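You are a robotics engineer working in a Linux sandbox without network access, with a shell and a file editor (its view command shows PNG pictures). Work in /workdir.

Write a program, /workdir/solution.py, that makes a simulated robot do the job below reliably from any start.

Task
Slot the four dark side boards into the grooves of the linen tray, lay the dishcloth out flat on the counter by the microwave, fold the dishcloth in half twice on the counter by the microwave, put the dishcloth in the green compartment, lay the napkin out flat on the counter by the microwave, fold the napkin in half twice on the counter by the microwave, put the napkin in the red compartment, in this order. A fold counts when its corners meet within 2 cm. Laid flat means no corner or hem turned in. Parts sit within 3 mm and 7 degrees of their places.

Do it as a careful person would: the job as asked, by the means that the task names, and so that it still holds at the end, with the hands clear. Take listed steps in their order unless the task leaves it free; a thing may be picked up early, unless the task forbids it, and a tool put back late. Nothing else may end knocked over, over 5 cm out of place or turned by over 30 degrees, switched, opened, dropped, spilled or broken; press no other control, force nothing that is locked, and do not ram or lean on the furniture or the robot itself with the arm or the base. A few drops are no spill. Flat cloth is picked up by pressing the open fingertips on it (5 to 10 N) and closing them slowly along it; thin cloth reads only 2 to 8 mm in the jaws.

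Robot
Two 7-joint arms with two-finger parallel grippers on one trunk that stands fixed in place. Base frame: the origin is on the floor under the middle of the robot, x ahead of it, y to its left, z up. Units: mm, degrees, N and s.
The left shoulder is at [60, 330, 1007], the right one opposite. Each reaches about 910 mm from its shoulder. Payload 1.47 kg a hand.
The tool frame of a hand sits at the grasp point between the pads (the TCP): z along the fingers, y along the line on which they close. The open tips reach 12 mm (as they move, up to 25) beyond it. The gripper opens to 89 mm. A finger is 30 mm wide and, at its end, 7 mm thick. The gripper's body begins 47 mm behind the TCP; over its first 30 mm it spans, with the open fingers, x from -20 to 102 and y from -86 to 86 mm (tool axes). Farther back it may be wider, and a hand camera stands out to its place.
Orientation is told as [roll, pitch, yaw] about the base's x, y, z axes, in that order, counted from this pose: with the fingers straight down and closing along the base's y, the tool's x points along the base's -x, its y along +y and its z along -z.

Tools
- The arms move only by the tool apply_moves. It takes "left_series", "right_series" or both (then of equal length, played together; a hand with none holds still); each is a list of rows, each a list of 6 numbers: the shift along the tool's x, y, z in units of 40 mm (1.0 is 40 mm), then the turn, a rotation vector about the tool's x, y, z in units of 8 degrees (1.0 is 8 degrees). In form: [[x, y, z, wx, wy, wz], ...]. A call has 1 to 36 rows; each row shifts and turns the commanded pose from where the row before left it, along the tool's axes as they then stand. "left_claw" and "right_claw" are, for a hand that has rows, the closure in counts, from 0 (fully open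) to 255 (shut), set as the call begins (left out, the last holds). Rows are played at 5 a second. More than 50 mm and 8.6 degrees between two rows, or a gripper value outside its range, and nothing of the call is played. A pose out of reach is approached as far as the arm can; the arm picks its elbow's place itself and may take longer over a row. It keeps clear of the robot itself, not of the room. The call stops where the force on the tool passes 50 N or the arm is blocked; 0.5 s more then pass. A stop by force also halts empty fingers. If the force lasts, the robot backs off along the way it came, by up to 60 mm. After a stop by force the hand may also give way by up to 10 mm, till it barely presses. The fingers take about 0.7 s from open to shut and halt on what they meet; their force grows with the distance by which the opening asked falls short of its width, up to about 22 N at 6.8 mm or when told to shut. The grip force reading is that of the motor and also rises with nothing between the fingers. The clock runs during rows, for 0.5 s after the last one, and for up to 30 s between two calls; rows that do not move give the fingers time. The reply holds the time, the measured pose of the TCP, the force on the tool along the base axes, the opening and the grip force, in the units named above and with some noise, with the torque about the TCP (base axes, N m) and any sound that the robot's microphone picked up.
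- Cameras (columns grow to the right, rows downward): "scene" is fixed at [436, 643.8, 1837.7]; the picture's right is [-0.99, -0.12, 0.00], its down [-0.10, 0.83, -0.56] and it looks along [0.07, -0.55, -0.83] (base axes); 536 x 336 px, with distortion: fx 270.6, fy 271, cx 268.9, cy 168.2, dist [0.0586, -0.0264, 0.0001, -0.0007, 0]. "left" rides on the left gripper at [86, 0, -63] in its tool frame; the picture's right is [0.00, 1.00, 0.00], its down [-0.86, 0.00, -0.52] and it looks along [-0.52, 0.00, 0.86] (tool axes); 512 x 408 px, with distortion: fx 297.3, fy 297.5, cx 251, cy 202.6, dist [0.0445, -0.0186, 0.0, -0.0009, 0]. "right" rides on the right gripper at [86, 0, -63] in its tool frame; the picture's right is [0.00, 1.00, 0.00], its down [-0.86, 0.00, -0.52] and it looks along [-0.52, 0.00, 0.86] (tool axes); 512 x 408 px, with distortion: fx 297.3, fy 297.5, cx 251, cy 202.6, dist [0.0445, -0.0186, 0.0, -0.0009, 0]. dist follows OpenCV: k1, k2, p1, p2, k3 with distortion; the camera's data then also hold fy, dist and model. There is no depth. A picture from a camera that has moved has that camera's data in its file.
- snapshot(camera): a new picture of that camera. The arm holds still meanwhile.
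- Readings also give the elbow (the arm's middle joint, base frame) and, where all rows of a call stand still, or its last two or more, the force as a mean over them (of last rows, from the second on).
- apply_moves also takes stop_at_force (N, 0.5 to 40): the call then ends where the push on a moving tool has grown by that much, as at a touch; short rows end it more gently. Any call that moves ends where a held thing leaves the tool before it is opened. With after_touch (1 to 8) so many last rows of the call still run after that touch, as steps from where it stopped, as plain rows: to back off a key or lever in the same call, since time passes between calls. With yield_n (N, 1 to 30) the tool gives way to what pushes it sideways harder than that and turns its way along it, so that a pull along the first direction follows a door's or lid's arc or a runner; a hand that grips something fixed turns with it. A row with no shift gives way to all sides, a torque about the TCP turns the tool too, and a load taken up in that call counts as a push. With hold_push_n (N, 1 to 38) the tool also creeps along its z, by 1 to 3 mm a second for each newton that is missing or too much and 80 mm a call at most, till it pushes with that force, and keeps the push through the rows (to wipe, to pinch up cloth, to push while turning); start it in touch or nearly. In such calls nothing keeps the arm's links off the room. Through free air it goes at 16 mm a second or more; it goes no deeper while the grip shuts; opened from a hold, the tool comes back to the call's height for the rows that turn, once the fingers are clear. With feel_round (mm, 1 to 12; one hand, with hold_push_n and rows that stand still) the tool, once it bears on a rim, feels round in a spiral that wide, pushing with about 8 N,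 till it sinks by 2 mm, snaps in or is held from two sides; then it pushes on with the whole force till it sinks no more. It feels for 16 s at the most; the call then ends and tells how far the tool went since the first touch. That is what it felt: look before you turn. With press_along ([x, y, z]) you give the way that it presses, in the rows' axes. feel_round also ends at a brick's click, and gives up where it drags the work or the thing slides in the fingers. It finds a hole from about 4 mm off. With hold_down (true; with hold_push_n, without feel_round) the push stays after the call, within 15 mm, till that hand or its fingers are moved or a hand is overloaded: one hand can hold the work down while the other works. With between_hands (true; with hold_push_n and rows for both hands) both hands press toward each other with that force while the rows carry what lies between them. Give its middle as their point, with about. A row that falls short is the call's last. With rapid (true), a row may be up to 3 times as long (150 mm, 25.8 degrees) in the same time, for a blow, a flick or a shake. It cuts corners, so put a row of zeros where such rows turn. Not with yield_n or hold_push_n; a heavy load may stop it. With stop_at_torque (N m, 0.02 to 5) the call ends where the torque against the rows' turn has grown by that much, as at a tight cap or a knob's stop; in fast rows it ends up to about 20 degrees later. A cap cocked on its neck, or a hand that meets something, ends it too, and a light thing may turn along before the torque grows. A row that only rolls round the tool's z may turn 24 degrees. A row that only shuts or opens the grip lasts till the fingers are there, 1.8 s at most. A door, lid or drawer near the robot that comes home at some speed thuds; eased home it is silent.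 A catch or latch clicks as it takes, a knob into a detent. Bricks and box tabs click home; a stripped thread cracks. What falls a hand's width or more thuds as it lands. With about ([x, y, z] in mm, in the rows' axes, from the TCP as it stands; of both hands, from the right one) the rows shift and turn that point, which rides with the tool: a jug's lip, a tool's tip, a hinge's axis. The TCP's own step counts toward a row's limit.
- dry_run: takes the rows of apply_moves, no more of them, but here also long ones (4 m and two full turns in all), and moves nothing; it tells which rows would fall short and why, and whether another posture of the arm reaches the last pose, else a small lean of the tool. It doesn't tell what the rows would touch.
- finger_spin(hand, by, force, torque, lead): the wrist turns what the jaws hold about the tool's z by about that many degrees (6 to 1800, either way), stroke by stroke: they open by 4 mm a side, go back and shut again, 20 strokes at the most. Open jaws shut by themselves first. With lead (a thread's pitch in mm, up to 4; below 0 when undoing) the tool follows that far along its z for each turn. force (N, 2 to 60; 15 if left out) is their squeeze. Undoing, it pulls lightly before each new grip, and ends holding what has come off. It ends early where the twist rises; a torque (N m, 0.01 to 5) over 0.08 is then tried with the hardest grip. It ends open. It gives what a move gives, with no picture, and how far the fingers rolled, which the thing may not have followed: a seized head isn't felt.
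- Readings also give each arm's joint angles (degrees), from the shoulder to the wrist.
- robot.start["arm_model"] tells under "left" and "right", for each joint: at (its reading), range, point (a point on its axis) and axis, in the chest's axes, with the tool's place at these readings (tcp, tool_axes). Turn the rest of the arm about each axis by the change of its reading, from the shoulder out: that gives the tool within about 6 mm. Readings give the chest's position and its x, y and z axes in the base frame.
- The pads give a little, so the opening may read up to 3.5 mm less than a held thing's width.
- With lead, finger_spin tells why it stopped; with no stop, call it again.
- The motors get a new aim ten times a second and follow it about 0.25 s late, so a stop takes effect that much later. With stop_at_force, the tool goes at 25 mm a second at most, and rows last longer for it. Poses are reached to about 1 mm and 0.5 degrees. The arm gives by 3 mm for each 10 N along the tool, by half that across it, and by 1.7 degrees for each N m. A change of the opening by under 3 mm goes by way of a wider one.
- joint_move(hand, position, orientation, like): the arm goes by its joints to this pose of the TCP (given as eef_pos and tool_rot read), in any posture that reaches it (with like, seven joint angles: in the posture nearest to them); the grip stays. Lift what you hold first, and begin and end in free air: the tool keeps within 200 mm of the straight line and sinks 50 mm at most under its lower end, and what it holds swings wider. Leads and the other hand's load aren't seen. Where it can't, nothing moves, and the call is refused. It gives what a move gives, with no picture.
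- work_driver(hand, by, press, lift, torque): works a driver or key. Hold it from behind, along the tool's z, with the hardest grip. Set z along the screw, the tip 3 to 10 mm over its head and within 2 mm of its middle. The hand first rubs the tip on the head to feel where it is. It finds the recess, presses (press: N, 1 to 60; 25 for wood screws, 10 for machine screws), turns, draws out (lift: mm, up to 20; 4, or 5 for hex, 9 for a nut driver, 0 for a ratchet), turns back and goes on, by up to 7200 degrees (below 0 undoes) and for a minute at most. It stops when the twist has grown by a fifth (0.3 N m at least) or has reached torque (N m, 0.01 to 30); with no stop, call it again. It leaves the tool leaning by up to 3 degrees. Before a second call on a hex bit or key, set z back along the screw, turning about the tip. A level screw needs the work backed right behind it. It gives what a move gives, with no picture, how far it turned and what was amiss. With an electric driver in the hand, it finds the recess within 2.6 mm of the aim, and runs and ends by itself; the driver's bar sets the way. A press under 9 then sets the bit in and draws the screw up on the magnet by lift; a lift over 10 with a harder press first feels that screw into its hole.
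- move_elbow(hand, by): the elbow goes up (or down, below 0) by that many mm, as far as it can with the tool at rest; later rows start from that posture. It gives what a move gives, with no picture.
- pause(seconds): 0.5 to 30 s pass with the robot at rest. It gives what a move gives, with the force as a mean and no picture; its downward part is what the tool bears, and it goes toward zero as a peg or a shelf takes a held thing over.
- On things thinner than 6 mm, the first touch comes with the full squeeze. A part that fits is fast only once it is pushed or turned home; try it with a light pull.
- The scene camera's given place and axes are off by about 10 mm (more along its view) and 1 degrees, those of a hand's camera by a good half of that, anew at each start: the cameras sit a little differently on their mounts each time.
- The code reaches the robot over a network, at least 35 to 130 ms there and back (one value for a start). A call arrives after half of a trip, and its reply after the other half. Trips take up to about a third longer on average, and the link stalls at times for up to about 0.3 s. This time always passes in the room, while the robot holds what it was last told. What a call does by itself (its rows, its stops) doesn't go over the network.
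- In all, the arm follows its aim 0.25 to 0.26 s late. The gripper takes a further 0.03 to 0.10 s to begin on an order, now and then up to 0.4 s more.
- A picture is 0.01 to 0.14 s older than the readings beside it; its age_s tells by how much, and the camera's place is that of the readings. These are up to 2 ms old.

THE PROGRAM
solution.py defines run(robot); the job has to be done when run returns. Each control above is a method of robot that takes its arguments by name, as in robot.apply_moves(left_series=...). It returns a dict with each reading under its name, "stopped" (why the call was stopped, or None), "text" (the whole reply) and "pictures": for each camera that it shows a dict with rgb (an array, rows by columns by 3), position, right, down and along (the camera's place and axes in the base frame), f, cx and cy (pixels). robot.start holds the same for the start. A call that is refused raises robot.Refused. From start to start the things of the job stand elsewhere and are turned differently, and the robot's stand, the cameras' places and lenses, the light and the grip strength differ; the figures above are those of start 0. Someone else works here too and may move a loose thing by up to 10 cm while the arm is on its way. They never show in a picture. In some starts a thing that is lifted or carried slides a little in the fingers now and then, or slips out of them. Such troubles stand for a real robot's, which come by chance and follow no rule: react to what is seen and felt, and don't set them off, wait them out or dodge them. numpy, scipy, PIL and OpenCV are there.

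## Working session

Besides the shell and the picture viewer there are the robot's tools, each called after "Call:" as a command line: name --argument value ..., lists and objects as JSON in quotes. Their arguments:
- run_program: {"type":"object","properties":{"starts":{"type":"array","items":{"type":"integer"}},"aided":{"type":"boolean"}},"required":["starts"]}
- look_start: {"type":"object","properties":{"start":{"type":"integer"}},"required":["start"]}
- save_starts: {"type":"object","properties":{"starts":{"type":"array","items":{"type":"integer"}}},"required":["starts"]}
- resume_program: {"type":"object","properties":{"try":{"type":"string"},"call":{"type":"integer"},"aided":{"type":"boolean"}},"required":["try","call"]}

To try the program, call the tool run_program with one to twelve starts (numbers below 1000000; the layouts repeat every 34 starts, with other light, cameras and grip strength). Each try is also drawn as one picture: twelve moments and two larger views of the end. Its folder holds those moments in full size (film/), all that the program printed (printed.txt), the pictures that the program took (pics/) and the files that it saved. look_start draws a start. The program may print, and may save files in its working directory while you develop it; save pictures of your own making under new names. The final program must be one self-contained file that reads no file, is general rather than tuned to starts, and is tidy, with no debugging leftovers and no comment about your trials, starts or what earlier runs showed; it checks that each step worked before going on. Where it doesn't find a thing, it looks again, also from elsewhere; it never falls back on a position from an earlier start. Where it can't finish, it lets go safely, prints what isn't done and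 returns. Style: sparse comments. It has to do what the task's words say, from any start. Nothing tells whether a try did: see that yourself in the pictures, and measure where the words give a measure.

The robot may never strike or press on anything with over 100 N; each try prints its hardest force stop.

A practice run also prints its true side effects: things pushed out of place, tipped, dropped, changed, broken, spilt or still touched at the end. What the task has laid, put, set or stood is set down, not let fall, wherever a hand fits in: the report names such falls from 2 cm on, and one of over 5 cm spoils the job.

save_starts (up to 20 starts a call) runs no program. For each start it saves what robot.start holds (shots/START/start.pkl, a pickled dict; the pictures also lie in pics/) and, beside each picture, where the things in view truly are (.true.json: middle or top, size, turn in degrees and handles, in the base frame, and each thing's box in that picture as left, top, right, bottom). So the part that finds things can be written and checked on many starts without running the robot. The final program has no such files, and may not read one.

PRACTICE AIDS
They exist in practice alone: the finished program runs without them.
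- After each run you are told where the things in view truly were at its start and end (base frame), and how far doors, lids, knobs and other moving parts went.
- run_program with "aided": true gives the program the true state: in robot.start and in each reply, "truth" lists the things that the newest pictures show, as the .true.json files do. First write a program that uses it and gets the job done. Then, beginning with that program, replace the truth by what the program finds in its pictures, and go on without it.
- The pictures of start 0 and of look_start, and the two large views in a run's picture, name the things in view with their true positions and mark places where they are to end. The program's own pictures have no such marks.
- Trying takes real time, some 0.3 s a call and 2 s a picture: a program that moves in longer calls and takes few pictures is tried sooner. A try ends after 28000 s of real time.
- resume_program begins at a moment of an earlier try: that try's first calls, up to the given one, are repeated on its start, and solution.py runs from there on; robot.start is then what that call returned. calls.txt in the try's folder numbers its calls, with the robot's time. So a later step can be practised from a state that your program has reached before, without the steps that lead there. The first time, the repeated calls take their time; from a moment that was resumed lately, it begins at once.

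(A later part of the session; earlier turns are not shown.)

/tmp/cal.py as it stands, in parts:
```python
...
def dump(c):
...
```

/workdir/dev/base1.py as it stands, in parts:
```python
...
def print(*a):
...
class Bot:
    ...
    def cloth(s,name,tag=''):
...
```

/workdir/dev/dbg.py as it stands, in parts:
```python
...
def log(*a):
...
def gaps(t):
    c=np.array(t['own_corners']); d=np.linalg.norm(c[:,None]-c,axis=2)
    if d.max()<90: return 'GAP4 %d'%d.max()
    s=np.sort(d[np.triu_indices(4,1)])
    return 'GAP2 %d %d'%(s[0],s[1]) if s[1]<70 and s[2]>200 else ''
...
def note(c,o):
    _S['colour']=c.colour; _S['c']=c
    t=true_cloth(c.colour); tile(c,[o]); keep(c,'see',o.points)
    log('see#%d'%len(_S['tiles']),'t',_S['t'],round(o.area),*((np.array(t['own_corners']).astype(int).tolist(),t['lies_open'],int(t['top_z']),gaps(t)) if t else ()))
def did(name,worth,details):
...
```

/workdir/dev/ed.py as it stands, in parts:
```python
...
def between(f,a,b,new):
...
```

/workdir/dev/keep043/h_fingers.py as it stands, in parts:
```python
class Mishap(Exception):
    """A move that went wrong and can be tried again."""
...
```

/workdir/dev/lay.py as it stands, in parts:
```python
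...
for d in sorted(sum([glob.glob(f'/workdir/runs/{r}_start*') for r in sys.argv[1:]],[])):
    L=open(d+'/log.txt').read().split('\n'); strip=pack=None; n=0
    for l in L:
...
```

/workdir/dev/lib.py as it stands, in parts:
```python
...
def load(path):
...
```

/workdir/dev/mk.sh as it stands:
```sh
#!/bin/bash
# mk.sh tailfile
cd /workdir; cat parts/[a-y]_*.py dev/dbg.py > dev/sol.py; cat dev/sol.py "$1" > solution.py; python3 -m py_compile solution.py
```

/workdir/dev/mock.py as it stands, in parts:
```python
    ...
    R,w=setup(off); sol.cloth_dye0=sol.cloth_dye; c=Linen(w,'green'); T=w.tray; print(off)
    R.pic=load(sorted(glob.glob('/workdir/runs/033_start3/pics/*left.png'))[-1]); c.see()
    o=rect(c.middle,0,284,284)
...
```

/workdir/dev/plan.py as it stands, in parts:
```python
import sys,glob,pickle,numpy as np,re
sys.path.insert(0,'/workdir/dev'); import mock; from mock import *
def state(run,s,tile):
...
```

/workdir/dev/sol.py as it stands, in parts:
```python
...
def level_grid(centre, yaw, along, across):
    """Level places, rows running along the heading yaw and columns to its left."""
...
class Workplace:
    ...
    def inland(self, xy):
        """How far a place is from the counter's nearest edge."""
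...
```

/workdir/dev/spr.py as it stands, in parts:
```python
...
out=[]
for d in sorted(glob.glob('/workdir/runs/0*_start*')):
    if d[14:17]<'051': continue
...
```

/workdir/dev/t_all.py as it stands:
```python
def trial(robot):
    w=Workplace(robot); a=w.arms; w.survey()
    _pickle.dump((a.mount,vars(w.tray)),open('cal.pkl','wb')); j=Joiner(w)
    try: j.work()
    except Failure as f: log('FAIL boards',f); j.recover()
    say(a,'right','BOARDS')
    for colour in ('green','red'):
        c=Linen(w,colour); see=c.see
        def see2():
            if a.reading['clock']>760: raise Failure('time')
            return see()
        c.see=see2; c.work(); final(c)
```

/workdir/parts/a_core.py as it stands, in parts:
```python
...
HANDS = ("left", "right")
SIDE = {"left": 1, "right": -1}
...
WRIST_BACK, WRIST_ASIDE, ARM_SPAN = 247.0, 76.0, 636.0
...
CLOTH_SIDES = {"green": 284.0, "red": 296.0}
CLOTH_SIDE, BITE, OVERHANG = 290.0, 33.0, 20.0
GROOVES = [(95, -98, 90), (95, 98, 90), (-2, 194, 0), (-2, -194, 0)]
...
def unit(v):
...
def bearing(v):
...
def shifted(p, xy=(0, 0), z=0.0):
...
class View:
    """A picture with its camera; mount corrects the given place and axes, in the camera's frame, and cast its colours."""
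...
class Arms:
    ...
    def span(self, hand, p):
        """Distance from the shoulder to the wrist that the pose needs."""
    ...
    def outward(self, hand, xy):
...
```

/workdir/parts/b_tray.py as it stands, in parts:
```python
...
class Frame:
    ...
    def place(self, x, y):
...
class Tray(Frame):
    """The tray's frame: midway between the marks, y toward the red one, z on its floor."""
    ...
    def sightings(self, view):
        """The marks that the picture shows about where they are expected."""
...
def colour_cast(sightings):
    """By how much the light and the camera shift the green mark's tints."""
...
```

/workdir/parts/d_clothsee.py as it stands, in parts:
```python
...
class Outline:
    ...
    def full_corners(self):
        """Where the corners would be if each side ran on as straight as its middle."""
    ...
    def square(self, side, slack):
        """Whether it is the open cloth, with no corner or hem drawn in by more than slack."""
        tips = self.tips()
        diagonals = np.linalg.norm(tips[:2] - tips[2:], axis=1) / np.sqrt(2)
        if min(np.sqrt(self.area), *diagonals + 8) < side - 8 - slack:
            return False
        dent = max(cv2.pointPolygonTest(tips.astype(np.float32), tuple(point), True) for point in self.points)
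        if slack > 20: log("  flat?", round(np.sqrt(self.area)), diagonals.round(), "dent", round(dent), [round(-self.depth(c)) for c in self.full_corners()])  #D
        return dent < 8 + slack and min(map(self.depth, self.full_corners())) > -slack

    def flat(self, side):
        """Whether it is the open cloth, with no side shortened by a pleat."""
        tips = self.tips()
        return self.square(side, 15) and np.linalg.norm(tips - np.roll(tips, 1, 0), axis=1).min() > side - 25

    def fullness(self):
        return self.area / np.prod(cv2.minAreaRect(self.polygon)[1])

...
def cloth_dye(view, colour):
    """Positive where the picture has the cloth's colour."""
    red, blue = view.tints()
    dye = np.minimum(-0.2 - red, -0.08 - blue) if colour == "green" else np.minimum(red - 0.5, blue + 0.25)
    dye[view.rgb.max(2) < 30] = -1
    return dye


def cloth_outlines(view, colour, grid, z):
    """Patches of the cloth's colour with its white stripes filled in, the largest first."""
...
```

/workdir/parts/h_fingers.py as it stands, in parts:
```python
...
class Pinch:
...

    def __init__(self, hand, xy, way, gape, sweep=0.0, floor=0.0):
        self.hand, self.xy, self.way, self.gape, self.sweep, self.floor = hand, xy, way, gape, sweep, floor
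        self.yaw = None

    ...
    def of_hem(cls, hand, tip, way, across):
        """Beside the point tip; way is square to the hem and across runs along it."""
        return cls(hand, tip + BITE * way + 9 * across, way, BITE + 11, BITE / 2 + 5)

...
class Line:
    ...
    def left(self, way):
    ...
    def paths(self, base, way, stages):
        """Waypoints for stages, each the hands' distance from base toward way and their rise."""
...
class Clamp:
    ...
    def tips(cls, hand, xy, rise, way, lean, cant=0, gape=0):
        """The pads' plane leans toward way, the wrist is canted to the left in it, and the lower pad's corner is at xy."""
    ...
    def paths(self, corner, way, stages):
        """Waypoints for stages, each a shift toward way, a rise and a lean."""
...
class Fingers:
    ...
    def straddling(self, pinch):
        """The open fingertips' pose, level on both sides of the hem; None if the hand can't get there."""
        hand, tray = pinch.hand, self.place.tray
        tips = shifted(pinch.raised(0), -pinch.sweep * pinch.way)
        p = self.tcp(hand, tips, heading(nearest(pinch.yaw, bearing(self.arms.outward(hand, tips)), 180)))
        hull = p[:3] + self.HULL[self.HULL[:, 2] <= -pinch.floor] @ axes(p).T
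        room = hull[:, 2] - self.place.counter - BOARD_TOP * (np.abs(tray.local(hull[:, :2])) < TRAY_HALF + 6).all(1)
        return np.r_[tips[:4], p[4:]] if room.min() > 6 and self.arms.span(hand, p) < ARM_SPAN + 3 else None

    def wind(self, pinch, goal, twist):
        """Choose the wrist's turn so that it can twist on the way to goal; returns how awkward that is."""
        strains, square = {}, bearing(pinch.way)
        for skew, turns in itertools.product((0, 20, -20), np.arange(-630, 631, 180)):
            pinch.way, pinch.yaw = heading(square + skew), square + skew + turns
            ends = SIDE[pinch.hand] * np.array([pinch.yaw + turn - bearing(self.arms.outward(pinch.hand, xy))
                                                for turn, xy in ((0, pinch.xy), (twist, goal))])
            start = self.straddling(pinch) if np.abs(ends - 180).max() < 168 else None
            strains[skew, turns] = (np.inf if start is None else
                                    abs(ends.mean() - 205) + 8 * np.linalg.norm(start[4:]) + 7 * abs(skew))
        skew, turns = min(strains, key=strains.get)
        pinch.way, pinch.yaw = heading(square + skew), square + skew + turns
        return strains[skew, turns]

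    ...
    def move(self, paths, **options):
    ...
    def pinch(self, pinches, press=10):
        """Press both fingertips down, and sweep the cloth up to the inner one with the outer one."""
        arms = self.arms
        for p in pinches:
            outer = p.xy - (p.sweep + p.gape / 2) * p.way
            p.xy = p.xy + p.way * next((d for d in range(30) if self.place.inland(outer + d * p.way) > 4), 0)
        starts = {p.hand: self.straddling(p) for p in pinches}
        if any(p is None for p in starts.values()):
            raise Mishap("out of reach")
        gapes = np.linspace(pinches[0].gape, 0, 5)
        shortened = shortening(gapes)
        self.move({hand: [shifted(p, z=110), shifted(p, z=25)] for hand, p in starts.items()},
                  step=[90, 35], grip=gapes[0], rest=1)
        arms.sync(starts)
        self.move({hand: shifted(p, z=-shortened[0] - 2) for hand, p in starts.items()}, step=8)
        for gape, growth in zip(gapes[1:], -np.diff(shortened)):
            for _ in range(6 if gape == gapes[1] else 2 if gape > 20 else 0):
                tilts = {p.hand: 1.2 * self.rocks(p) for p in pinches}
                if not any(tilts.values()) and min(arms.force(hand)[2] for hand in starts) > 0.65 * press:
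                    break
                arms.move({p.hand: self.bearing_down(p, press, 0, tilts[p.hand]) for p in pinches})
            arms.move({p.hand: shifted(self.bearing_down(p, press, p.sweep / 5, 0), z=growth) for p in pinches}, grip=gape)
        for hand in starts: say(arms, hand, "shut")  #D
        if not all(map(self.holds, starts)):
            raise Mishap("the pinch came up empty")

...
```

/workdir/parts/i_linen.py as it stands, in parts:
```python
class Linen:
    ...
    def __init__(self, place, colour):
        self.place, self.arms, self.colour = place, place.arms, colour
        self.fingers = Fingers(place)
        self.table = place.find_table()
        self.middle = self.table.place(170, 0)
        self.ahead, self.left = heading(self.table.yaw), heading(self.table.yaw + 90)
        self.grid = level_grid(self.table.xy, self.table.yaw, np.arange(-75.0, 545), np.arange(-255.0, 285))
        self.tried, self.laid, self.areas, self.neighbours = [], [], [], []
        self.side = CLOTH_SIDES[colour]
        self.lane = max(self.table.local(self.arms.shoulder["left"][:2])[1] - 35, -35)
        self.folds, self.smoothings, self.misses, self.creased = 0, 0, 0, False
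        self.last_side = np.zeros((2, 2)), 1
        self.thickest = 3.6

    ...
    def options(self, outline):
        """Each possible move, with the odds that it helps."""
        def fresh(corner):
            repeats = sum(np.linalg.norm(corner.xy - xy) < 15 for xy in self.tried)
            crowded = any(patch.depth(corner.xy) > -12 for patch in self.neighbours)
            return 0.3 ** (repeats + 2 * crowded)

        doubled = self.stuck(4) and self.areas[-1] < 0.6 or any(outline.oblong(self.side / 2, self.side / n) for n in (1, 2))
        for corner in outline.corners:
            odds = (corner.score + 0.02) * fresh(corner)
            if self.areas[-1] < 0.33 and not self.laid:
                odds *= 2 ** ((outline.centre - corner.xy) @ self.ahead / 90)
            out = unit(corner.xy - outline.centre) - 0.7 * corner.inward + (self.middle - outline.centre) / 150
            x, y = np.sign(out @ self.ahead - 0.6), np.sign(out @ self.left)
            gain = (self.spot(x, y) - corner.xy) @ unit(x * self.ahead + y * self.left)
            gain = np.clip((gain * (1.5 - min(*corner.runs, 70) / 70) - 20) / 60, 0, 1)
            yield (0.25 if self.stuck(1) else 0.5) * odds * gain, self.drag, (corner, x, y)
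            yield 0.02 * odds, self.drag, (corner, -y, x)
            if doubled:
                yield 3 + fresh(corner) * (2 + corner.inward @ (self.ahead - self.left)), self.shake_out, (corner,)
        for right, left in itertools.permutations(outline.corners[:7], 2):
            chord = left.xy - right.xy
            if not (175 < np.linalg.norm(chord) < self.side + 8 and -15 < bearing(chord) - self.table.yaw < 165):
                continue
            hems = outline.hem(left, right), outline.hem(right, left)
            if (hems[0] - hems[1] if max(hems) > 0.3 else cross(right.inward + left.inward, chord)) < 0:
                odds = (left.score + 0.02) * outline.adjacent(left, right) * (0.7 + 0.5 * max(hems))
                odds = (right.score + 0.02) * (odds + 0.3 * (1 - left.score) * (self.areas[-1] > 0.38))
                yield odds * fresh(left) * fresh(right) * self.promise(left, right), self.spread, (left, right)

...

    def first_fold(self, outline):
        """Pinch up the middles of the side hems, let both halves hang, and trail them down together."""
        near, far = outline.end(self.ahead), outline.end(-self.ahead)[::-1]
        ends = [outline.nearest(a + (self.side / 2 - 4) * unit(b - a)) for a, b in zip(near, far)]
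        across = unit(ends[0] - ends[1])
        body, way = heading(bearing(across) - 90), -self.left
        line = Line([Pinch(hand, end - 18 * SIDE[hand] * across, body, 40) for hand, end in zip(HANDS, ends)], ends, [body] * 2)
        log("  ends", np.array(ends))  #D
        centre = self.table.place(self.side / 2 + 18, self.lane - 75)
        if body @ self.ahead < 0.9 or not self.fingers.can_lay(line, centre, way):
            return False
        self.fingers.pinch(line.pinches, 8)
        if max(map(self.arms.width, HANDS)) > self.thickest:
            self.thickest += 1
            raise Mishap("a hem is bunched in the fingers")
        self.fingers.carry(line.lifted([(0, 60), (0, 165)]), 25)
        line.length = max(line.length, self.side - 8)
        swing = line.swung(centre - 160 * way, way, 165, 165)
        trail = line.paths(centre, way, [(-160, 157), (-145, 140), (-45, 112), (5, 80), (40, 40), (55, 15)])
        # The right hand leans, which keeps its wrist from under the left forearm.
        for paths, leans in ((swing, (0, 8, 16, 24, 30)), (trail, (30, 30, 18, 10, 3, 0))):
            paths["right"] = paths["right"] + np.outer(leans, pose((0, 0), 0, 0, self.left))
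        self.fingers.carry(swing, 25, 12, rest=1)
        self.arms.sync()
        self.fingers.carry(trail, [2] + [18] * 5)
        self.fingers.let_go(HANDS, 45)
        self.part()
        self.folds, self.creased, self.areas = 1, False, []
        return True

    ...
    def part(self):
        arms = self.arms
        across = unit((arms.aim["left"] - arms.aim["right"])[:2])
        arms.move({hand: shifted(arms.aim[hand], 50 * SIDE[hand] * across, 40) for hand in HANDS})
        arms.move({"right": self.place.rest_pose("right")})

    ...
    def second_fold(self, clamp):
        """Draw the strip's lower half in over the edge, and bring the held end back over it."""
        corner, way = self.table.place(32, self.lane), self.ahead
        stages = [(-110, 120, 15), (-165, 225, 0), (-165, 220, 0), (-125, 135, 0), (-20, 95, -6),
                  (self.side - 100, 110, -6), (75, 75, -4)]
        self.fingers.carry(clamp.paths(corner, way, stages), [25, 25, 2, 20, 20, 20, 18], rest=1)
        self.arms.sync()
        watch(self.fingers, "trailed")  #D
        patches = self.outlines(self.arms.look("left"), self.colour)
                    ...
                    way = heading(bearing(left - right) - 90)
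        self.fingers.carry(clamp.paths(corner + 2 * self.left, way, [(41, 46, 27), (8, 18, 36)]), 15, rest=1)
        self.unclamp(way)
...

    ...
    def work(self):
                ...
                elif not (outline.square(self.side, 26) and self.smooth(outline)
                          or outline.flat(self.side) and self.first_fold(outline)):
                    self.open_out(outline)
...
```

```bash
cd /workdir && cp -r parts /tmp/parts_0733 && python3 - <<'E'
import sys; sys.path.insert(0,'dev'); from ed import *
sub('parts/d_clothsee.py','blue + 0.25','blue + 0.3')
sub('parts/h_fingers.py','''sweep=0.0, floor=0.0):
        self.hand, self.xy, self.way, self.gape, self.sweep, self.floor = hand, xy, way, gape, sweep, floor
        self.yaw = None''','''sweep=0.0, inward=np.zeros(2), floor=0.0):
        self.hand, self.xy, self.way, self.gape, self.sweep = hand, xy, way, gape, sweep
        self.inward, self.floor, self.yaw = inward, floor, None''')
sub('parts/h_fingers.py','BITE + 11, BITE / 2 + 5)','BITE + 11, BITE / 2 + 5, across)')
sub('parts/h_fingers.py','''        if any(p is None for p in starts.values()):
            raise Mishap("out of reach")
''','''        if any(p is None for p in starts.values()):
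            raise Mishap("out of reach")
''')
sub('parts/i_linen.py','''        across = unit((arms.aim["left"] - arms.aim["right"])[:2])
        arms.move({hand: shifted(arms.aim[hand], 50 * SIDE[hand] * across, 40) for hand in HANDS})
''','''        across = unit((arms.aim["left"] - arms.aim["right"])[:2])
        arms.move({hand: shifted(arms.aim[hand], 50 * SIDE[hand] * across, 40) for hand in HANDS})
''')
sub('parts/i_linen.py','clamp.paths(corner + 2 * self.left, way,','clamp.paths(corner - 3.5 * way, way,')
E
dev/mk.sh dev/t_all.py
cat > dev/flats.py <<'E'
import sys; sys.path.insert(0,'/workdir/dev'); from colour import *
S.log=lambda *a:0
rows=[]
def cast(d,mount):
    s=int(d.split('start')[-1]); T=S.Tray(*(np.array(OFF.get(s%34,(0,0)))+[502.,-145]),926,0)
    for dd in [d]+sorted(glob.glob('/workdir/runs/0*_start%d'%s)):
        if not os.path.exists(dd+'/log.txt') or 'calib left' not in open(dd+'/log.txt').read(): continue
        sg=[x for p in sorted(glob.glob(dd+'/pics/*left.png'))[1:5] for x in T.sightings(S.View(load(p),mount))]
        if any(x[1]=='green' for x in sg): return S.colour_cast(sg)
    return (0,0)
for d in sorted(glob.glob('/workdir/runs/0*_start*')):
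    if d[14:17]<'051' or not os.path.exists(d+'/log.txt') or not d.split('start')[-1].isdigit(): continue
    L=open(d+'/log.txt').read().split('\n'); I=[i for i,l in enumerate(L) if l.startswith('see#')]
    want={int(L[a].split()[0][4:]):b for a,b in zip(I,I[1:]+[len(L)]) if any(x.startswith('  ends') for x in L[a:b])}
    C=None
    for f in sorted(glob.glob(d+'/k*.pkl')):
        k=pickle.load(open(f,'rb'))
        if k['kind']!='see' or k['tile'] not in want or not k['truth']: continue
        C=C or cast(d,k['mount'])
        T=k['tray']; G=S.level_grid(T['xy'],T['yaw'],np.arange(-75.,545),np.arange(-255.,285))
        v=S.View(k['picture'],k['mount'],C)
        o=S.cloth_outlines(v,k['colour'],G,T['z']+2)[0]; c=np.array(k['truth']['own_corners']); t=o.tips()
        g=[re.search(r'GAP.*',l).group(0)[3:].replace(' ','/') for l in L[want[k['tile']]:] if l.startswith(('see#','final#')) and 'GAP' in l][:4]
        rows.append((k['colour'],round(np.sqrt(o.area),1),int(np.linalg.norm(t-np.roll(t,1,0),axis=1).min()),int(np.linalg.norm(t[:2]-t[2:],axis=1).min()/2**.5),int(-min(map(o.depth,o.full_corners()))),'| side',int(np.linalg.norm(c-np.roll(c,1,0),axis=1).min()),'in',int(np.linalg.norm(c[:,None,:2]-t,axis=2).min(1).max()),k['truth']['lies_open'],int(k['truth']['top_z']),d[14:].replace('_start','/')+'#%d'%k['tile'],*g[1::2]))
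pickle.dump(rows,open('/tmp/flats.pkl','wb'))
for col in('green','red'):
    R=sorted(r for r in rows if r[0]==col); print(len(R),np.percentile([r[1] for r in R],(10,25,50,75,100)),np.percentile([r[2] for r in R],(10,25,50,75,100)),np.percentile([r[3] for r in R],(10,25,50,75,100)))
    for i,r in enumerate(R):
        if i<10 or r[8]>11 or r[9]<0.965: print(*r[1:])
E
python3 dev/flats.py
```

```text
56 [274.4   276.175 277.15  278.1   279.7  ] [267.5 270.  271.  272.  274. ] [268.5 271.  273.  274.  275. ]
272.7 263 267 5 | side 264 in 5 0.96 926 064/105#6 2/8/9 4/14
272.8 269 267 8 | side 275 in 5 0.98 922 063/22#9 2/3/9 4/10
273.6 264 270 5 | side 271 in 5 0.96 924 051/35#5 2/18/37
273.7 266 270 8 | side 257 in 14 0.96 920 064/123#5 2/6/11 4/15
274.1 271 271 6 | side 273 in 6 0.98 921 054/34#4 2/8/11 4/17
274.2 271 268 4 | side 273 in 6 0.97 925 054/48#6 2/8/35 4/23
274.6 271 271 5 | side 278 in 6 0.98 919 052/37#10 2/12/13
274.7 271 264 5 | side 271 in 7 0.98 921 052/56#6 2/23/29 4/28
274.7 271 270 4 | side 278 in 7 0.98 923 056/74#10 2/6/9 4/16
275.3 273 274 3 | side 281 in 6 0.99 921 056/72#7 2/2/3 4/14
55 [284.34 285.05 286.   286.6  288.6 ] [274.4 277.5 281.  283.  285. ] [278.  280.5 282.  284.  286. ]
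280.8 250 275 7 | side 250 in 4 0.93 924 051/26#5 2/3/17
282.4 275 277 4 | side 277 in 7 0.95 924 051/37#7 2/9/11 4/28
283.6 274 278 8 | side 276 in 6 0.96 920 053/67#5 2/3/13 4/12
283.8 274 275 6 | side 278 in 9 0.97 921 051/39#6 2/8/10 4/21
283.9 274 281 8 | side 279 in 7 0.96 918 054/67#16 2/5/10
284.3 276 281 6 | side 279 in 5 0.96 919 053/15#5 2/2/11 4/16
284.4 275 280 5 | side 276 in 7 0.97 926 054/34#14 2/1/17 4/20
284.4 279 280 6 | side 283 in 6 0.97 918 064/107#16 2/9/10 4/18
284.5 274 277 6 | side 283 in 8 0.97 925 056/72#19 2/9/17 4/12
284.7 277 280 8 | side 282 in 7 0.97 920 052/48#17 2/3/3
284.8 280 281 4 | side 287 in 4 0.96 918 053/37#10 2/4/12 4/18
288.2 274 280 8 | side 274 in 13 0.99 922 053/26#9 2/9/25 4/22
```

```bash
cd /workdir && python3 - <<'E'
import sys; sys.path.insert(0,'dev'); from ed import *
sub('parts/h_fingers.py','''if self.place.inland(outer + d * p.way) > 4), 0)
''','''if self.place.inland(outer + d * p.way) > 4), 0)
            start = self.straddling(p)
            if start is not None:
                # A leaning pad touches with one corner only, which has to land on the cloth.
                p.xy = p.xy + p.inward * np.clip(start[4:] @ p.inward, 0, 12)
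''')
sub('parts/h_fingers.py','''        return np.r_[tips[:4], p[4:]] if room.min() > 6 and self.arms.span(hand, p) < ARM_SPAN + 3 else None''',
'''        return np.r_[tips[:4], p[4:]] if room.min() > 6 and self.arms.span(hand, p) < ARM_SPAN + 3 else None''')
sub('parts/h_fingers.py','''(np.inf if start is None else
''','''(np.inf if start is None or np.linalg.norm(start[4:]) > 54 else
''')
sub('parts/i_linen.py','''        across = unit((arms.aim["left"] - arms.aim["right"])[:2])
        arms.move({hand: shifted(arms.aim[hand], 50 * SIDE[hand] * across, 40) for hand in HANDS})
''','''        away = unit((arms.aim["left"] - arms.aim["right"])[:2]), -arms.outward("right", arms.aim["right"])
        arms.move({hand: shifted(arms.aim[hand], 50 * way, 40) for hand, way in zip(HANDS, away)})
''')
sub('parts/i_linen.py','''            if not (175 < np.linalg.norm(chord) < self.side + 8 and -15 < bearing(chord) - self.table.yaw < 165):
''','''            slant = bearing(chord) - self.table.yaw
            if not (175 < np.linalg.norm(chord) < self.side + 8 and -15 < slant < 165):
''')
sub('parts/i_linen.py','''(self.areas[-1] > 0.38))
''','''(self.areas[-1] > 0.38)) / (1 + (slant > 150))
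''')
sub('parts/d_clothsee.py','''        if min(np.sqrt(self.area), *diagonals + 8) < side''','''        if min(np.sqrt(self.area), *diagonals + 8, self.shortest_side() + 11) < side''')
between('parts/d_clothsee.py','    def flat(self','    def fullness','''    def shortest_side(self):
        tips = self.tips()
        return np.linalg.norm(tips - np.roll(tips, 1, 0), axis=1).min()

''')
sub('parts/i_linen.py','''    def first_fold(self''','''    def lies_flat(self, outline):
        """Whether no pleat shortens the open cloth; every time it is asked, a slightly smaller cloth will do."""
        if not outline.square(self.side, 15):
            return False
        self.least_side -= 1
        return min(np.sqrt(outline.area), outline.shortest_side() + 10) > self.least_side

    def first_fold(self''')
sub('parts/i_linen.py','outline.flat(self.side) and','self.lies_flat(outline) and')
sub('parts/i_linen.py','''        self.side = CLOTH_SIDES[colour]
''','''        self.side, self.least_side = CLOTH_SIDES[colour], FLAT_SIDES[colour]
''')
sub('parts/a_core.py','''CLOTH_SIDE, BITE''','''FLAT_SIDES = {"green": 275.0, "red": 284.5}
CLOTH_SIDE, BITE''')
E
dev/mk.sh dev/t_all.py && python3 dev/mock.py | grep -v spread; python3 dev/plan.py 064/102#2 105#2,12,13,14 107#2 111#2 114#2,3,4 116#2,5 118#2 122#2 123#2 129#2 135#2
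```

```text
(0, 0)
  stowed False
(50, 50)
  stowed False
(0, 100)
  stowed False
(-50, -50)
  stowed False
(-50, 50)
  stowed False
102 2 0.54 (0.31, 'drag', [267, 47], 1, 1) (0.21, 'spread', [43, 137], [267, 47], 39) (0.08, 'drag', [146, -131], -1, -1) (0.05, 'spread', [287, -4], [146, -131], 0)
105 2 0.55 (0.3, 'drag', [273, 44], 1, 1) (0.27, 'spread', [127, 109], [289, -111], 31) (0.21, 'spread', [41, 136], [273, 44], 60) (0.09, 'spread', [273, 44], [137, -130], 5)
105 12 0.18 (0.57, 'drag', [391, 20], -1, -1) (0.21, 'drag', [459, 223], -1, 1) (0.14, 'spread', [406, 209], [391, 20], 60) (0.11, 'drag', [406, 209], -1, 1)
105 13 0.19 (0.7, 'drag', [363, 48], -1, -1) (0.34, 'drag', [419, 232], -1, 1) (0.17, 'drag', [441, 60], -1, -1) (0.16, 'drag', [464, 228], -1, 1)
105 14 0.21 (0.59, 'drag', [354, 83], -1, -1) (0.41, 'drag', [437, 60], -1, -1) (0.34, 'spread', [500, 228], [437, 60], 60) (0.23, 'drag', [429, 233], -1, 1)
107 2 0.63 (0.5, 'spread', [315, 63], [286, -111], 14) (0.26, 'drag', [315, 63], 1, 1) (0.22, 'drag', [21, 10], -1, -1) (0.09, 'spread', [315, 63], [138, -131], 0)
111 2 0.54 (0.27, 'drag', [267, 46], 1, 1) (0.19, 'spread', [42, 134], [267, 46], 39) (0.06, 'drag', [42, 134], -1, 1) (0.06, 'drag', [27, 18], -1, 1)
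114 2 0.54 (0.24, 'drag', [276, 55], 1, 1) (0.22, 'drag', [290, 1], 1, 1) (0.19, 'spread', [43, 134], [276, 55], 60) (0.12, 'spread', [43, 134], [290, 1], 60)
114 3 0.55 (0.4, 'drag', [125, -123], -1, -1) (0.36, 'spread', [265, 58], [125, -123], 5) (0.28, 'drag', [265, 58], 1, 1) (0.27, 'drag', [190, -126], -1, -1)
114 4 0.55 (0.27, 'spread', [130, 125], [288, -113], 32) (0.19, 'drag', [264, 57], 1, 1) (0.1, 'spread', [65, 146], [264, 57], 60) (0.09, 'drag', [145, -132], -1, -1)
116 2 0.54 (0.21, 'drag', [276, 48], 1, 1) (0.16, 'spread', [39, 137], [276, 48], 23) (0.07, 'spread', [276, 48], [143, -130], 0) (0.06, 'drag', [24, 22], -1, 1)
116 5 0.8 (0.48, 'spread', [319, -152], [108, -180], 0) (0.44, 'spread', [336, 132], [319, -152], 2) (0.21, 'spread', [329, 54], [319, -152], 2) (0.2, 'drag', [108, -180], -1, -1)
118 2 0.54 (0.36, 'drag', [273, 39], 1, 1) (0.26, 'spread', [42, 135], [273, 39], 38) (0.09, 'spread', [273, 39], [142, -132], 0) (0.08, 'drag', [288, 0], 1, 1)
122 2 0.64 (0.33, 'spread', [41, 139], [313, 54], 60) (0.15, 'drag', [313, 54], 1, 1) (0.1, 'spread', [313, 54], [137, -130], 5) (0.06, 'drag', [24, 17], -1, -1)
123 2 0.59 (0.28, 'spread', [45, 139], [280, 57], 44) (0.27, 'drag', [280, 57], 1, 1) (0.11, 'spread', [280, 57], [140, -130], 0) (0.06, 'drag', [26, 20], -1, -1)
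129 2 0.55 (0.25, 'drag', [278, 42], 1, 1) (0.17, 'spread', [43, 136], [278, 42], 41) (0.09, 'drag', [146, -133], -1, -1) (0.08, 'spread', [278, 42], [146, -133], 0)
135 2 0.66 (0.5, 'spread', [317, 70], [285, -116], 30) (0.21, 'drag', [317, 70], 1, 1) (0.09, 'spread', [317, 70], [130, -128], 5) (0.07, 'spread', [285, -30], [130, -128], 5)
```

```bash
cd /workdir && ls runs | grep start84; grep -n -B1 -A60 'calib right' runs/056_start84/log.txt | cut -c1-170 | head -70; sed -n 25,75p runs/056_start84/calls.txt | cut -c1-160; ls runs/056_start84/pics/*.png | head -50 | tr '\n' ' ' | sed 's#runs/056_start84/pics/##g'
```

```text
056_start84
057_start84
1-calib left 11 [503.9, -144.5] 929.42 -0.02 [3.0, 1.5, 2.0, 0.2, -0.1, -0.1] 0.32
2:calib right 12 [505.0, -144.4] 926.13 0.01 [0.6, 3.4, 2.2, -0.4, -0.1, 0.4] 0.32
3-  board 0.98 [497.1, -488.4] 0.00
4-  board 0.95 [497.3, -421.2] -1.00
5-  board 0.93 [497.7, -455.2] -1.00
6-  board 0.92 [498.1, -388.4] 0.00
7-  board 0.46 [618.7, -310.1] 87.00
8-closeup [0.0, 1.2]
9-  board 0.97 [497.1, -487.4] 0.00
10-  board 0.96 [497.1, -454.4] 0.00
11-  board 0.82 [497.1, -428.4] 0.00
12-  board 0.49 [617.6, -312.1] 87.00
13-closeup [16.5, 5.0]
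14-  board 0.94 [499.5, -503.6] 2.00
15-  board 0.93 [498.5, -474.6] 2.00
16-closeup [0.3, -1.5]
17-  board 0.91 [499.5, -503.6] 2.00
18-  board 0.88 [498.6, -476.6] 2.00
19-  board 0.49 [518.1, -417.4] 0.00
20-closeup [-1.2, -2.0]
21-  board 0.93 [500.5, -504.6] 2.00
22-  board 0.90 [498.6, -476.6] 2.00
23-  board 0.49 [519.1, -417.4] 0.00
24-  board 0.46 [617.5, -315.1] 87.00
25-closeup [-1.5, -0.8]
26-  board 0.90 [500.5, -503.6] 2.00
27-  board 0.78 [498.5, -475.6] 2.00
28-closeup [0.7, 2.0]
29-offset [-0.5, 0.1] grasp [5.3, 5.0] inhand [6.8, 1.0]
30-regripped r t 109.90 rt 188 [599.5, -235.6, 985.6, -92.5, 0.8, 19.7] F [-0.5, -0.4, -0.4] w 6.00 27.10 q [118, -51, -91, 99, -35, 72, -56]
31-offset [-0.1, 0.2] grasp [6.8, 3.8] inhand [6.0, 1.2]
32-corner [ 0.8  0.7 -4.1 -0.2 -0.  -0.2] r t 119.80 rt 206 [599.7, -234.9, 985.7, -90.2, -0.0, 22.3] F [0.4, -0.4, -0.9] w 6.00 27.40 q [118, -52, -90, 99, -34, 72, -59]
33-slid [ 0.2 -1.4 -4.5 -0.1 -0.1 -0.2] r t 121.00 rt 208 [599.1, -240.0, 985.3, -90.1, -0.1, 22.3] F [-0.7, 0.1, -0.2] w 6.00 26.60 q [117, -52, -90, 99, -34, 72, -60]
34-down [ 0.6  0.7  0.  -0.   0.  -0.3] r t 123.40 rt 212 [599.5, -235.9, 974.6, -90.0, -0.0, 19.7] F [-0.7, -0.9, 4.8] w 6.00 27.50 q [119, -51, -92, 99, -35, 72, -58]
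35-pressed -1.8 r t 128.90 rt 220 [599.5, -240.9, 996.7, -90.0, -0.0, 19.7] F [0.1, -0.7, 0.8] w 0.10 22.20 q [118, -50, -90, 97, -34, 75, -59]
36-tray [505.0, -144.3] 0.06
37-closeup [-0.5, -1.3]
38-offset [0.6, 0.4] grasp [5.9, 3.9] inhand [6.2, 2.3]
39-regripped r t 149.80 rt 250 [599.0, -40.6, 987.3, -87.4, -0.8, 20.2] F [-0.1, 1.0, -0.4] w 6.20 27.50 q [148, -57, -94, 87, -43, 73, -42]
40-offset [0.1, 0.4] grasp [6.2, 5.5] inhand [5.7, 1.0]
41-corner [ 0.1  0.6 -3.9  0.1 -0.2  0.3] r t 159.90 rt 264 [599.0, -39.2, 987.6, -89.9, -0.2, 22.8] F [-0.3, -0.4, -0.4] w 6.20 27.30 q [146, -57, -93, 89, -42, 70, -40]
42-slid [ 0.3 -1.1 -4.2  0.1 -0.2  0.3] r t 161.10 rt 266 [599.2, -43.9, 987.3, -89.9, -0.2, 22.8] F [-0.8, -0.4, 0.8] w 6.20 27.30 q [145, -57, -93, 90, -42, 70, -40]
43-down [-0.  -0.3 -0.3 -0.  -0.2  0.1] r t 163.50 rt 268 [598.9, -41.0, 976.0, -90.0, -0.2, 20.1] F [-0.8, -1.0, 5.1] w 6.20 27.40 q [147, -56, -95, 89, -43, 71, -39]
44-pressed -1.7 r t 169.20 rt 274 [599.7, -45.7, 996.8, -89.9, -0.3, 20.2] F [-0.7, -0.2, 0.4] w 0.00 22.20 q [147, -55, -94, 87, -42, 73, -40]
45-tray [505.0, -144.1] 0.07
46-  board 0.83 [512.4, -421.9] 0.00
47-  board 0.62 [598.9, -213.8] -89.00
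48-  board 0.52 [665.8, -220.1] 85.00
49-  board 0.51 [599.4, -334.9] -90.00
50-  board 0.48 [658.0, -344.0] 88.00
51-closeup None
52-  board 0.69 [515.4, -420.9] 0.00
53-  board 0.59 [600.9, -218.0] 89.00
54-  board 0.51 [665.5, -224.1] 85.00
55-  board 0.48 [599.4, -338.9] -90.00
56-  board 0.45 [657.9, -346.0] 88.00
57-closeup None
58-  board 0.61 [599.4, -213.9] -90.00
59-  board 0.53 [516.5, -420.3] 1.00
60-  board 0.49 [599.4, -334.9] -90.00
61-  board 0.49 [666.3, -221.0] 84.00
62-closeup [0.2, 0.5]
25 24.9 s apply_moves
26 25.1 s snapshot
27 27.1 s apply_moves
28 27.2 s snapshot
29 28.3 s apply_moves
30 28.4 s snapshot
31 32.8 s apply_moves
32 33.0 s snapshot
33 35.6 s apply_moves
34 36.6 s apply_moves
35 38.2 s apply_moves
36 39.2 s apply_moves
37 40.7 s apply_moves
38 40.8 s snapshot
39 42.0 s apply_moves
40 42.1 s snapshot
41 46.2 s apply_moves
42 46.3 s snapshot
43 48.8 s apply_moves
44 54.4 s apply_moves
45 56.0 s apply_moves
46 57.0 s apply_moves
47 58.3 s apply_moves
48 58.4 s snapshot
49 59.5 s apply_moves
50 59.8 s snapshot
51 63.8 s apply_moves
52 63.9 s snapshot
53 66.5 s apply_moves
54 67.6 s apply_moves
55 68.9 s apply_moves
56 69.0 s snapshot
57 70.1 s apply_moves
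58 70.3 s snapshot
59 74.0 s apply_moves
60 74.1 s snapshot
61 76.7 s apply_moves
62 77.9 s apply_moves
63 79.1 s apply_moves
64 79.2 s snapshot
65 80.4 s apply_moves
66 80.5 s snapshot
67 84.3 s apply_moves
68 84.4 s snapshot
69 87.0 s apply_moves
70 88.0 s apply_moves
71 89.2 s apply_moves
72 89.4 s snapshot
73 90.4 s apply_moves
74 90.5 s snapshot
75 94.3 s apply_moves
000_left.png 000_right.png 000_scene.png 003_left.png 006_left.png 008_left.png 010_left.png 012_left.png 015_left.png 018_right.png 021_right.png 023_right.png 025_right.png 027_right.png 030_right.png 032_right.png 034_right.png 037_right.png 044_right.png 046_right.png 049_right.png 056_right.png 059_right.png 061_right.png 066_right.png 068_right.png 071_right.png 076_right.png 078_right.png 081_right.png 085_right.png 088_right.png 090_right.png 097_right.png 107_right.png 125_right.png 127_right.png 133_right.png 142_right.png 159_right.png 162_right.png 164_right.png 166_right.png 168_right.png 171_right.png 174_right.png 176_right.png 178_right.png 181_right.png 183_right.png 
```

```bash
cd /workdir && P=runs/056_start84/pics; python3 dev/mont.py 3 1.0 $P/032_right.png $P/037_right.png $P/044_right.png $P/046_right.png $P/049_right.png $P/056_right.png; grep -l -E "board slipped|regripped" runs/0*/log.txt | tr '\n' ' '
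```

```text
runs/056_start101/log.txt runs/056_start74/log.txt runs/056_start76/log.txt runs/056_start82/log.txt runs/056_start84/log.txt 
```

View /workdir/dev/v.png

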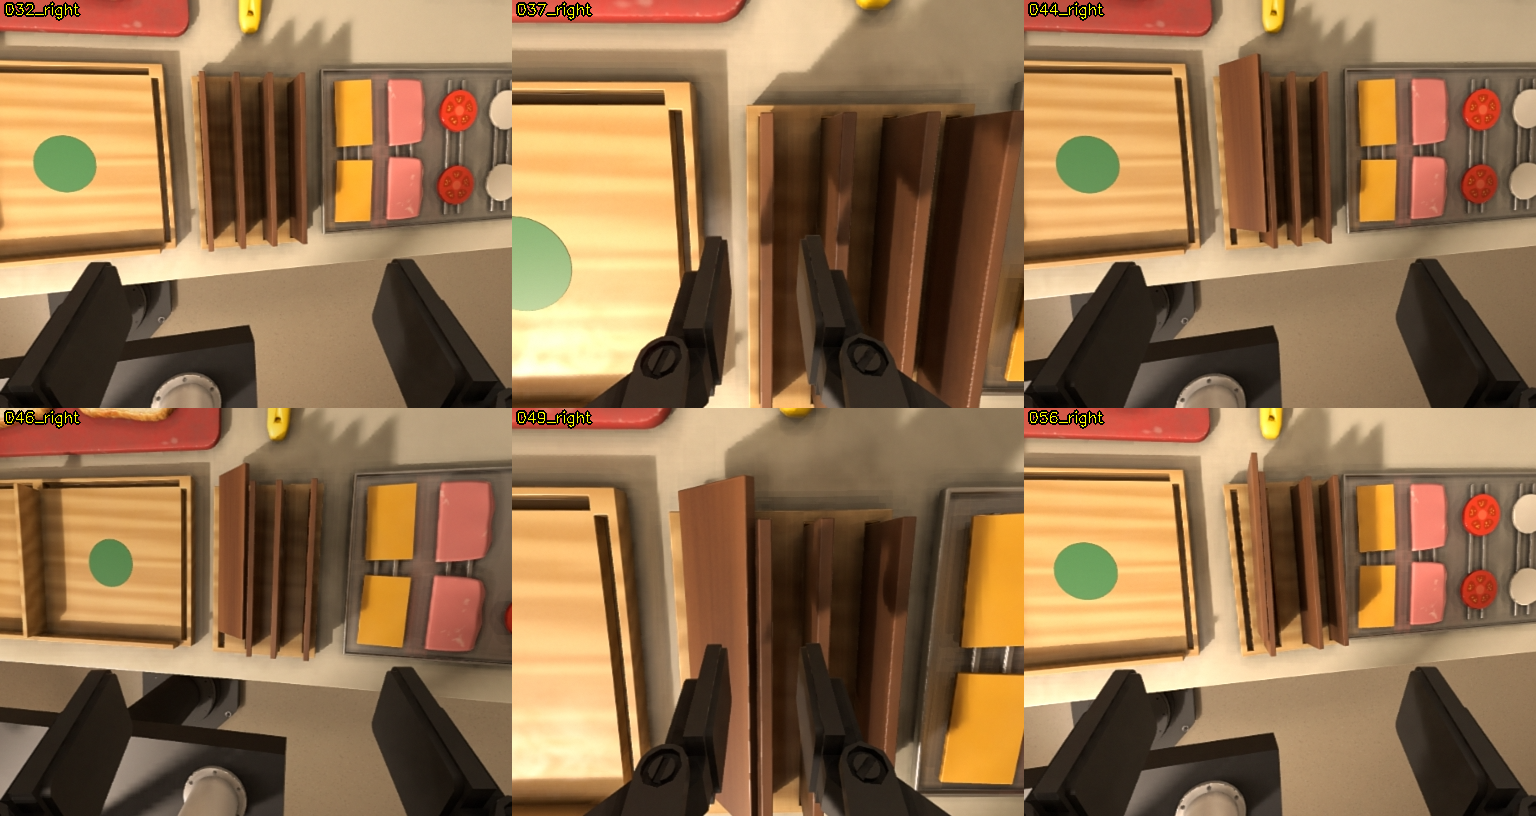

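```bash
cd /workdir && for s in 74 76 82 101; do echo == $s; grep -E "STOP|MISHAP|regripped|closeup|BOARDS|NOTE" runs/056_start$s/log.txt | cut -c1-130 | head -9; done; ls -d runs/* | sed 's/_start.*//' | uniq -c | tr '\n' ' ' | sed 's/runs\///g; s/  */ /g'; echo; grep -l "closeup" runs/0*/log.txt | sed 's/_start.*//' | uniq -c | tr '\n' ' '; cat dev/t_b5.py; cut -c1-200 runs/057_start84/log.txt | head -30
```

```text
== 74
closeup [0.5, 0.2]
closeup [0.0, -0.8]
closeup [0.5, -0.2]
closeup [0.8, -0.8]
closeup [-0.8, -1.8]
regripped r t 142.20 rt 244 [505.2, -340.1, 985.5, -182.3, 20.0, -0.9] F [0.7, -0.1, 0.0] w 6.10 27.50 q [80, -56, -63, 134, -63, 
BOARDS r t 162.20 rt 271 [459.7, -147.2, 1101.5, -179.9, 20.1, 0.1] F [-0.6, -0.1, -0.2] w 0.00 22.50 q [96, -38, -48, 120, -44, 7
NOTE 0
NOTE 0
== 76
closeup [0.5, 0.5]
closeup [1.0, 0.5]
closeup [0.8, -1.7]
closeup [1.2, 0.3]
regripped r t 123.20 rt 191 [559.9, 98.0, 983.0, -177.4, 20.3, 0.7] F [-0.4, 0.4, 0.9] w 6.00 26.00 q [69, 28, -32, 86, 2, 53, 39]
closeup [1.0, -2.0]
regripped r t 158.20 rt 237 [552.9, -290.4, 983.0, -182.4, 20.3, -0.6] F [0.3, 0.1, 0.0] w 6.10 26.40 q [67, -17, -58, 130, -27, 4
BOARDS r t 179.30 rt 269 [502.6, -95.4, 1097.4, -179.7, 20.2, 0.0] F [-0.1, -1.1, -0.3] w 0.20 22.00 q [71, -12, -35, 111, -21, 63
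STOP 318.00 stopped in row 3 (left hand): the held thing left the tool; the commanded pose is now the measured one
== 82
closeup [-0.3, 1.0]
closeup [-0.5, 0.2]
MISHAP the board has slid in the fingers
regripped r t 81.70 rt 149 [549.6, -89.5, 983.5, -87.2, -0.7, 19.7] F [-0.6, 0.6, -0.1] w 6.10 26.90 q [131, -39, -95, 106, -25, 6
closeup [-0.5, 0.5]
closeup [0.5, 0.0]
MISHAP the board has slid in the fingers
regripped r t 153.40 rt 265 [457.8, -391.0, 984.4, -182.7, 19.8, -0.9] F [-0.7, -0.1, 0.5] w 6.00 27.00 q [59, -55, -56, 142, -54,
BOARDS r t 172.10 rt 294 [405.6, -197.7, 1096.7, -179.9, 19.8, 0.0] F [-0.8, -0.4, 1.1] w 0.00 23.40 q [68, -43, -29, 132, -34, 74
== 101
closeup [0.5, -0.2]
closeup [0.5, -1.2]
closeup [-0.2, -0.8]
closeup [0.1, -3.5]
MISHAP the board has slid in the fingers
regripped r t 144.70 rt 226 [510.3, -239.2, 983.2, -182.4, 19.7, -0.6] F [-1.0, -0.2, 0.1] w 6.00 27.00 q [82, -33, -60, 133, -47,
BOARDS r t 163.40 rt 253 [453.1, -48.9, 1099.8, -179.9, 19.8, 0.2] F [0.2, -0.2, 0.1] w 0.00 22.60 q [93, -17, -45, 112, -28, 69, 
NOTE 0
NOTE 0
 1 003 1 004 4 005 2 006 4 007 4 008 1 009 2 010 6 011 6 012 6 013 1 014 1 015 1 016 1 017 1 018 1 019 1 020 1 021 1 022 1 023 4 024 1 025 1 026 1 027 1 028 1 029 1 030 1 031 1 032 1 033 1 034 1 035 8 036 8 037 1 038 1 039 1 040 1 041 8 042 8 043 1 044 12 045 5 046 3 047 2 048 12 049 5 050 12 051 12 052 12 053 12 054 1 055 12 056 1 057 1 058 1 059 1 060 1 061 1 062 12 063 12 064 
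      1 runs/009       2 runs/010       6 runs/011       8 runs/036      12 runs/045       4 runs/049      12 runs/056      11 runs/064 def trial(robot):
    w,s=quick(robot); c=Linen(w,'green')
    try:
        if not limited(c,215,125): return
    except Failure as f:
        log('FAIL',f); return
    if w.arms.reading['clock']<200: limited(Linen(w,'red'),270,110)
EXP r t 35.60 rt 51 [503.7, -387.2, 974.0, -179.9, 20.1, 0.1] F [0.2, 0.1, -0.8] w 26.30 0.10 q [45, -27, -50, 139, -28, 41, 13]
[[497.0, -388.0, 942.0]]
clock: 37.2
left_eef_pos: [462.5, 391.9, 1176.7]
left_tool_rot: [0.0, -0.2, -179.9]
left_force: [0.6, 0.6, 0.0]
left_mean force: [0.05, -0.17, -0.09]
left_moment: [0.01, -0.02, -0.03]
left_grip_width: 88.8
left_gripper_force: 0.0
left_joint angles: [35.3, -12.9, -36.6, 92.7, -7.7, 97.8, -1.6]
left_e
EXP r t 37.20 rt 54 [503.8, -387.4, 974.4, -180.0, 20.2, 0.1] F [-0.4, -0.8, 0.9] w 6.00 26.80 q [45, -27, -50, 139, -28, 41, 13]
[[497.0, -387.0, 942.0]]
EXP r t 38.50 rt 58 [505.0, -386.7, 991.4, -179.9, 20.2, 0.1] F [-0.3, -0.6, -0.7] w 6.00 27.00 q [44, -28, -48, 137, -28, 44, 13]
[[498.0, -387.0, 959.0]]
EXP r t 39.60 rt 61 [503.5, -388.5, 1047.4, -179.9, 20.2, 0.1] F [0.2, -0.7, -0.3] w 0.10 23.10 q [45, -32, -45, 130, -27, 55, 13]
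[[509.0, -404.0, 945.0]]
```

```bash
cd /workdir && python3 - <<'E'
import glob,re,ast,numpy as np
for d in sorted(glob.glob('runs/06[34]_start*')):
    prev=None
    for l in open(d+'/log.txt'):
        if 'GAP4' in l:
            c=np.array(ast.literal_eval(re.search(r'\[\[.*\]\]',l).group(0)))
            if l.startswith('final'):
                o=np.argsort(prev[:,2]+c[:,2]); f=lambda c:' '.join('%3d,%3d,%2d'%tuple(x) for x in (c[o]-c[o[0]])[1:])
                print(d[5:].replace('_start','/').ljust(8),f(prev),'->',f(c),l.split()[-1])
            prev=c
E
```

```text
063/15     1, -5, 2   1,  1,15   5, -1,15 ->  -1, -4, 1   2,  1, 9   5, -1,10 11
063/2      0, -2, 2   4, -8,18   3,-10,19 ->  -1, -2, 1   2, -7,12   5, -9,12 15
063/22    -6, -3, 0  -1,  1, 6  -5,  0, 7 ->  -3, -4, 0   1,  1, 7   0,  0, 9 10
063/26     3,  0, 1   9, -2,12   2, -4,13 ->   0,  0, 2   3, -5,10   0, -5, 9 11
063/34    -4,  2, 4  -3,  0, 5  -5,  3, 8 ->  -3,  0, 5   0, -1, 5  -1,  2, 7 7
063/35    -9, -8, 1   1, -3, 2  -4, -6, 4 ->  -7, -6, 3   0, -1, 2  -2, -5, 6 9
063/48    -4,  1, 4  -3,  1, 6  -4,  7, 7 ->  -3, -1, 4   0,  0, 6   0,  6, 8 10
063/67    -5, -1, 3  -1,  3, 6   0,  7, 7 ->  -5, -4, 3   2,  1, 9   4,  4,10 13
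064/102    3, -5, 2   2, -3, 5   7, -3, 9 ->   2, -3, 2   5, -3, 5   9, -3, 9 13
064/102   -1, -4, 0   3,  1, 8   8, -5,16 ->   0, -5, 5  11,  1, 7  16, -3,15 22
064/105   -7, -3, 3  -3,  0, 4  -4,  6, 6 ->  -7, -5, 2   0, -2, 8   1,  5, 9 14
064/107   -2,  1, 3   0, -2, 3   2,  7, 4 ->  -1, -1, 2   3, -2, 2   5,  6, 3 9
064/107   -2,  3, 2  -1,  4, 2   6, 11, 8 ->  -1,  3, 1   7,  5, 2  13, 11, 8 18
064/111    4,  0, 0  -3, -2, 2   3,  5, 2 ->   7,  1, 1   0, -3, 2   7,  4, 3 9
064/111    2,  3, 0   1,  1, 1   3,  3, 5 ->   1,  3, 0   4,  1, 2   7,  3, 5 9
064/114   -1, -2, 1   0, -7,14   1, -1,16 ->  -1, -3, 1   1,-10,13   3, -4,14 16
064/116   -5, -6, 0  -4, -1, 5  -3, -2, 7 ->  -5, -4, 1  -2, -2, 5   2, -1, 6 9
064/118   -2,  1, 1  -6, -3, 6  -3, -1, 7 ->  -4,  0, 1  -4, -2, 7   1,  0, 6 8
064/118    1,  5, 0  -2,  3, 3   3,  9, 6 ->   1,  2, 0   8,  1, 3  12,  8, 5 15
064/122   -5,  1, 4  -3,  0, 5  -2,  4, 6 ->  -3,  0, 4  -1, -1, 5   1,  3, 7 7
064/122   -2, -7, 0   1,  3, 5  -2, -2,13 ->  -3, -6, 0   6,  4, 6   4,  1,14 17
064/123    2, -3, 2   4,  0, 8  11,  0, 8 ->   1, -4, 2   6, -1, 7  13,  0, 8 15
064/123    2,  1, 0   3,  5, 1   4,  8, 3 ->   0,  1, 1   6,  6, 1   8,  8, 5 12
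064/129   -4, -4, 1  -7, -4,11 -10, -4,11 ->  -2, -3, 1  -4, -3,12  -7, -4,12 14
064/132   -2, -2, 1   1,  3, 5  -1,  5, 8 ->  -1, -5, 1   6,  2, 9   7,  4,11 15
064/132    3, -1, 1   7,  0, 2   6,  3, 6 ->   1, -1, 1  10,  1, 1  10,  3, 5 11
064/135    9,  7, 1  10, 13, 4   5, 12, 8 ->  10,  8, 0  14, 13, 4  12, 13, 7 19
064/135   -5,  0, 0  -4,  4, 0  -2,  7, 4 ->  -4,  0, 0   0,  4, 1   2,  6, 3 9
```

```bash
cd /workdir && sed -i 's/>760/>800/' dev/t_all.py && dev/mk.sh dev/t_all.py
```

```text
(no output)
```

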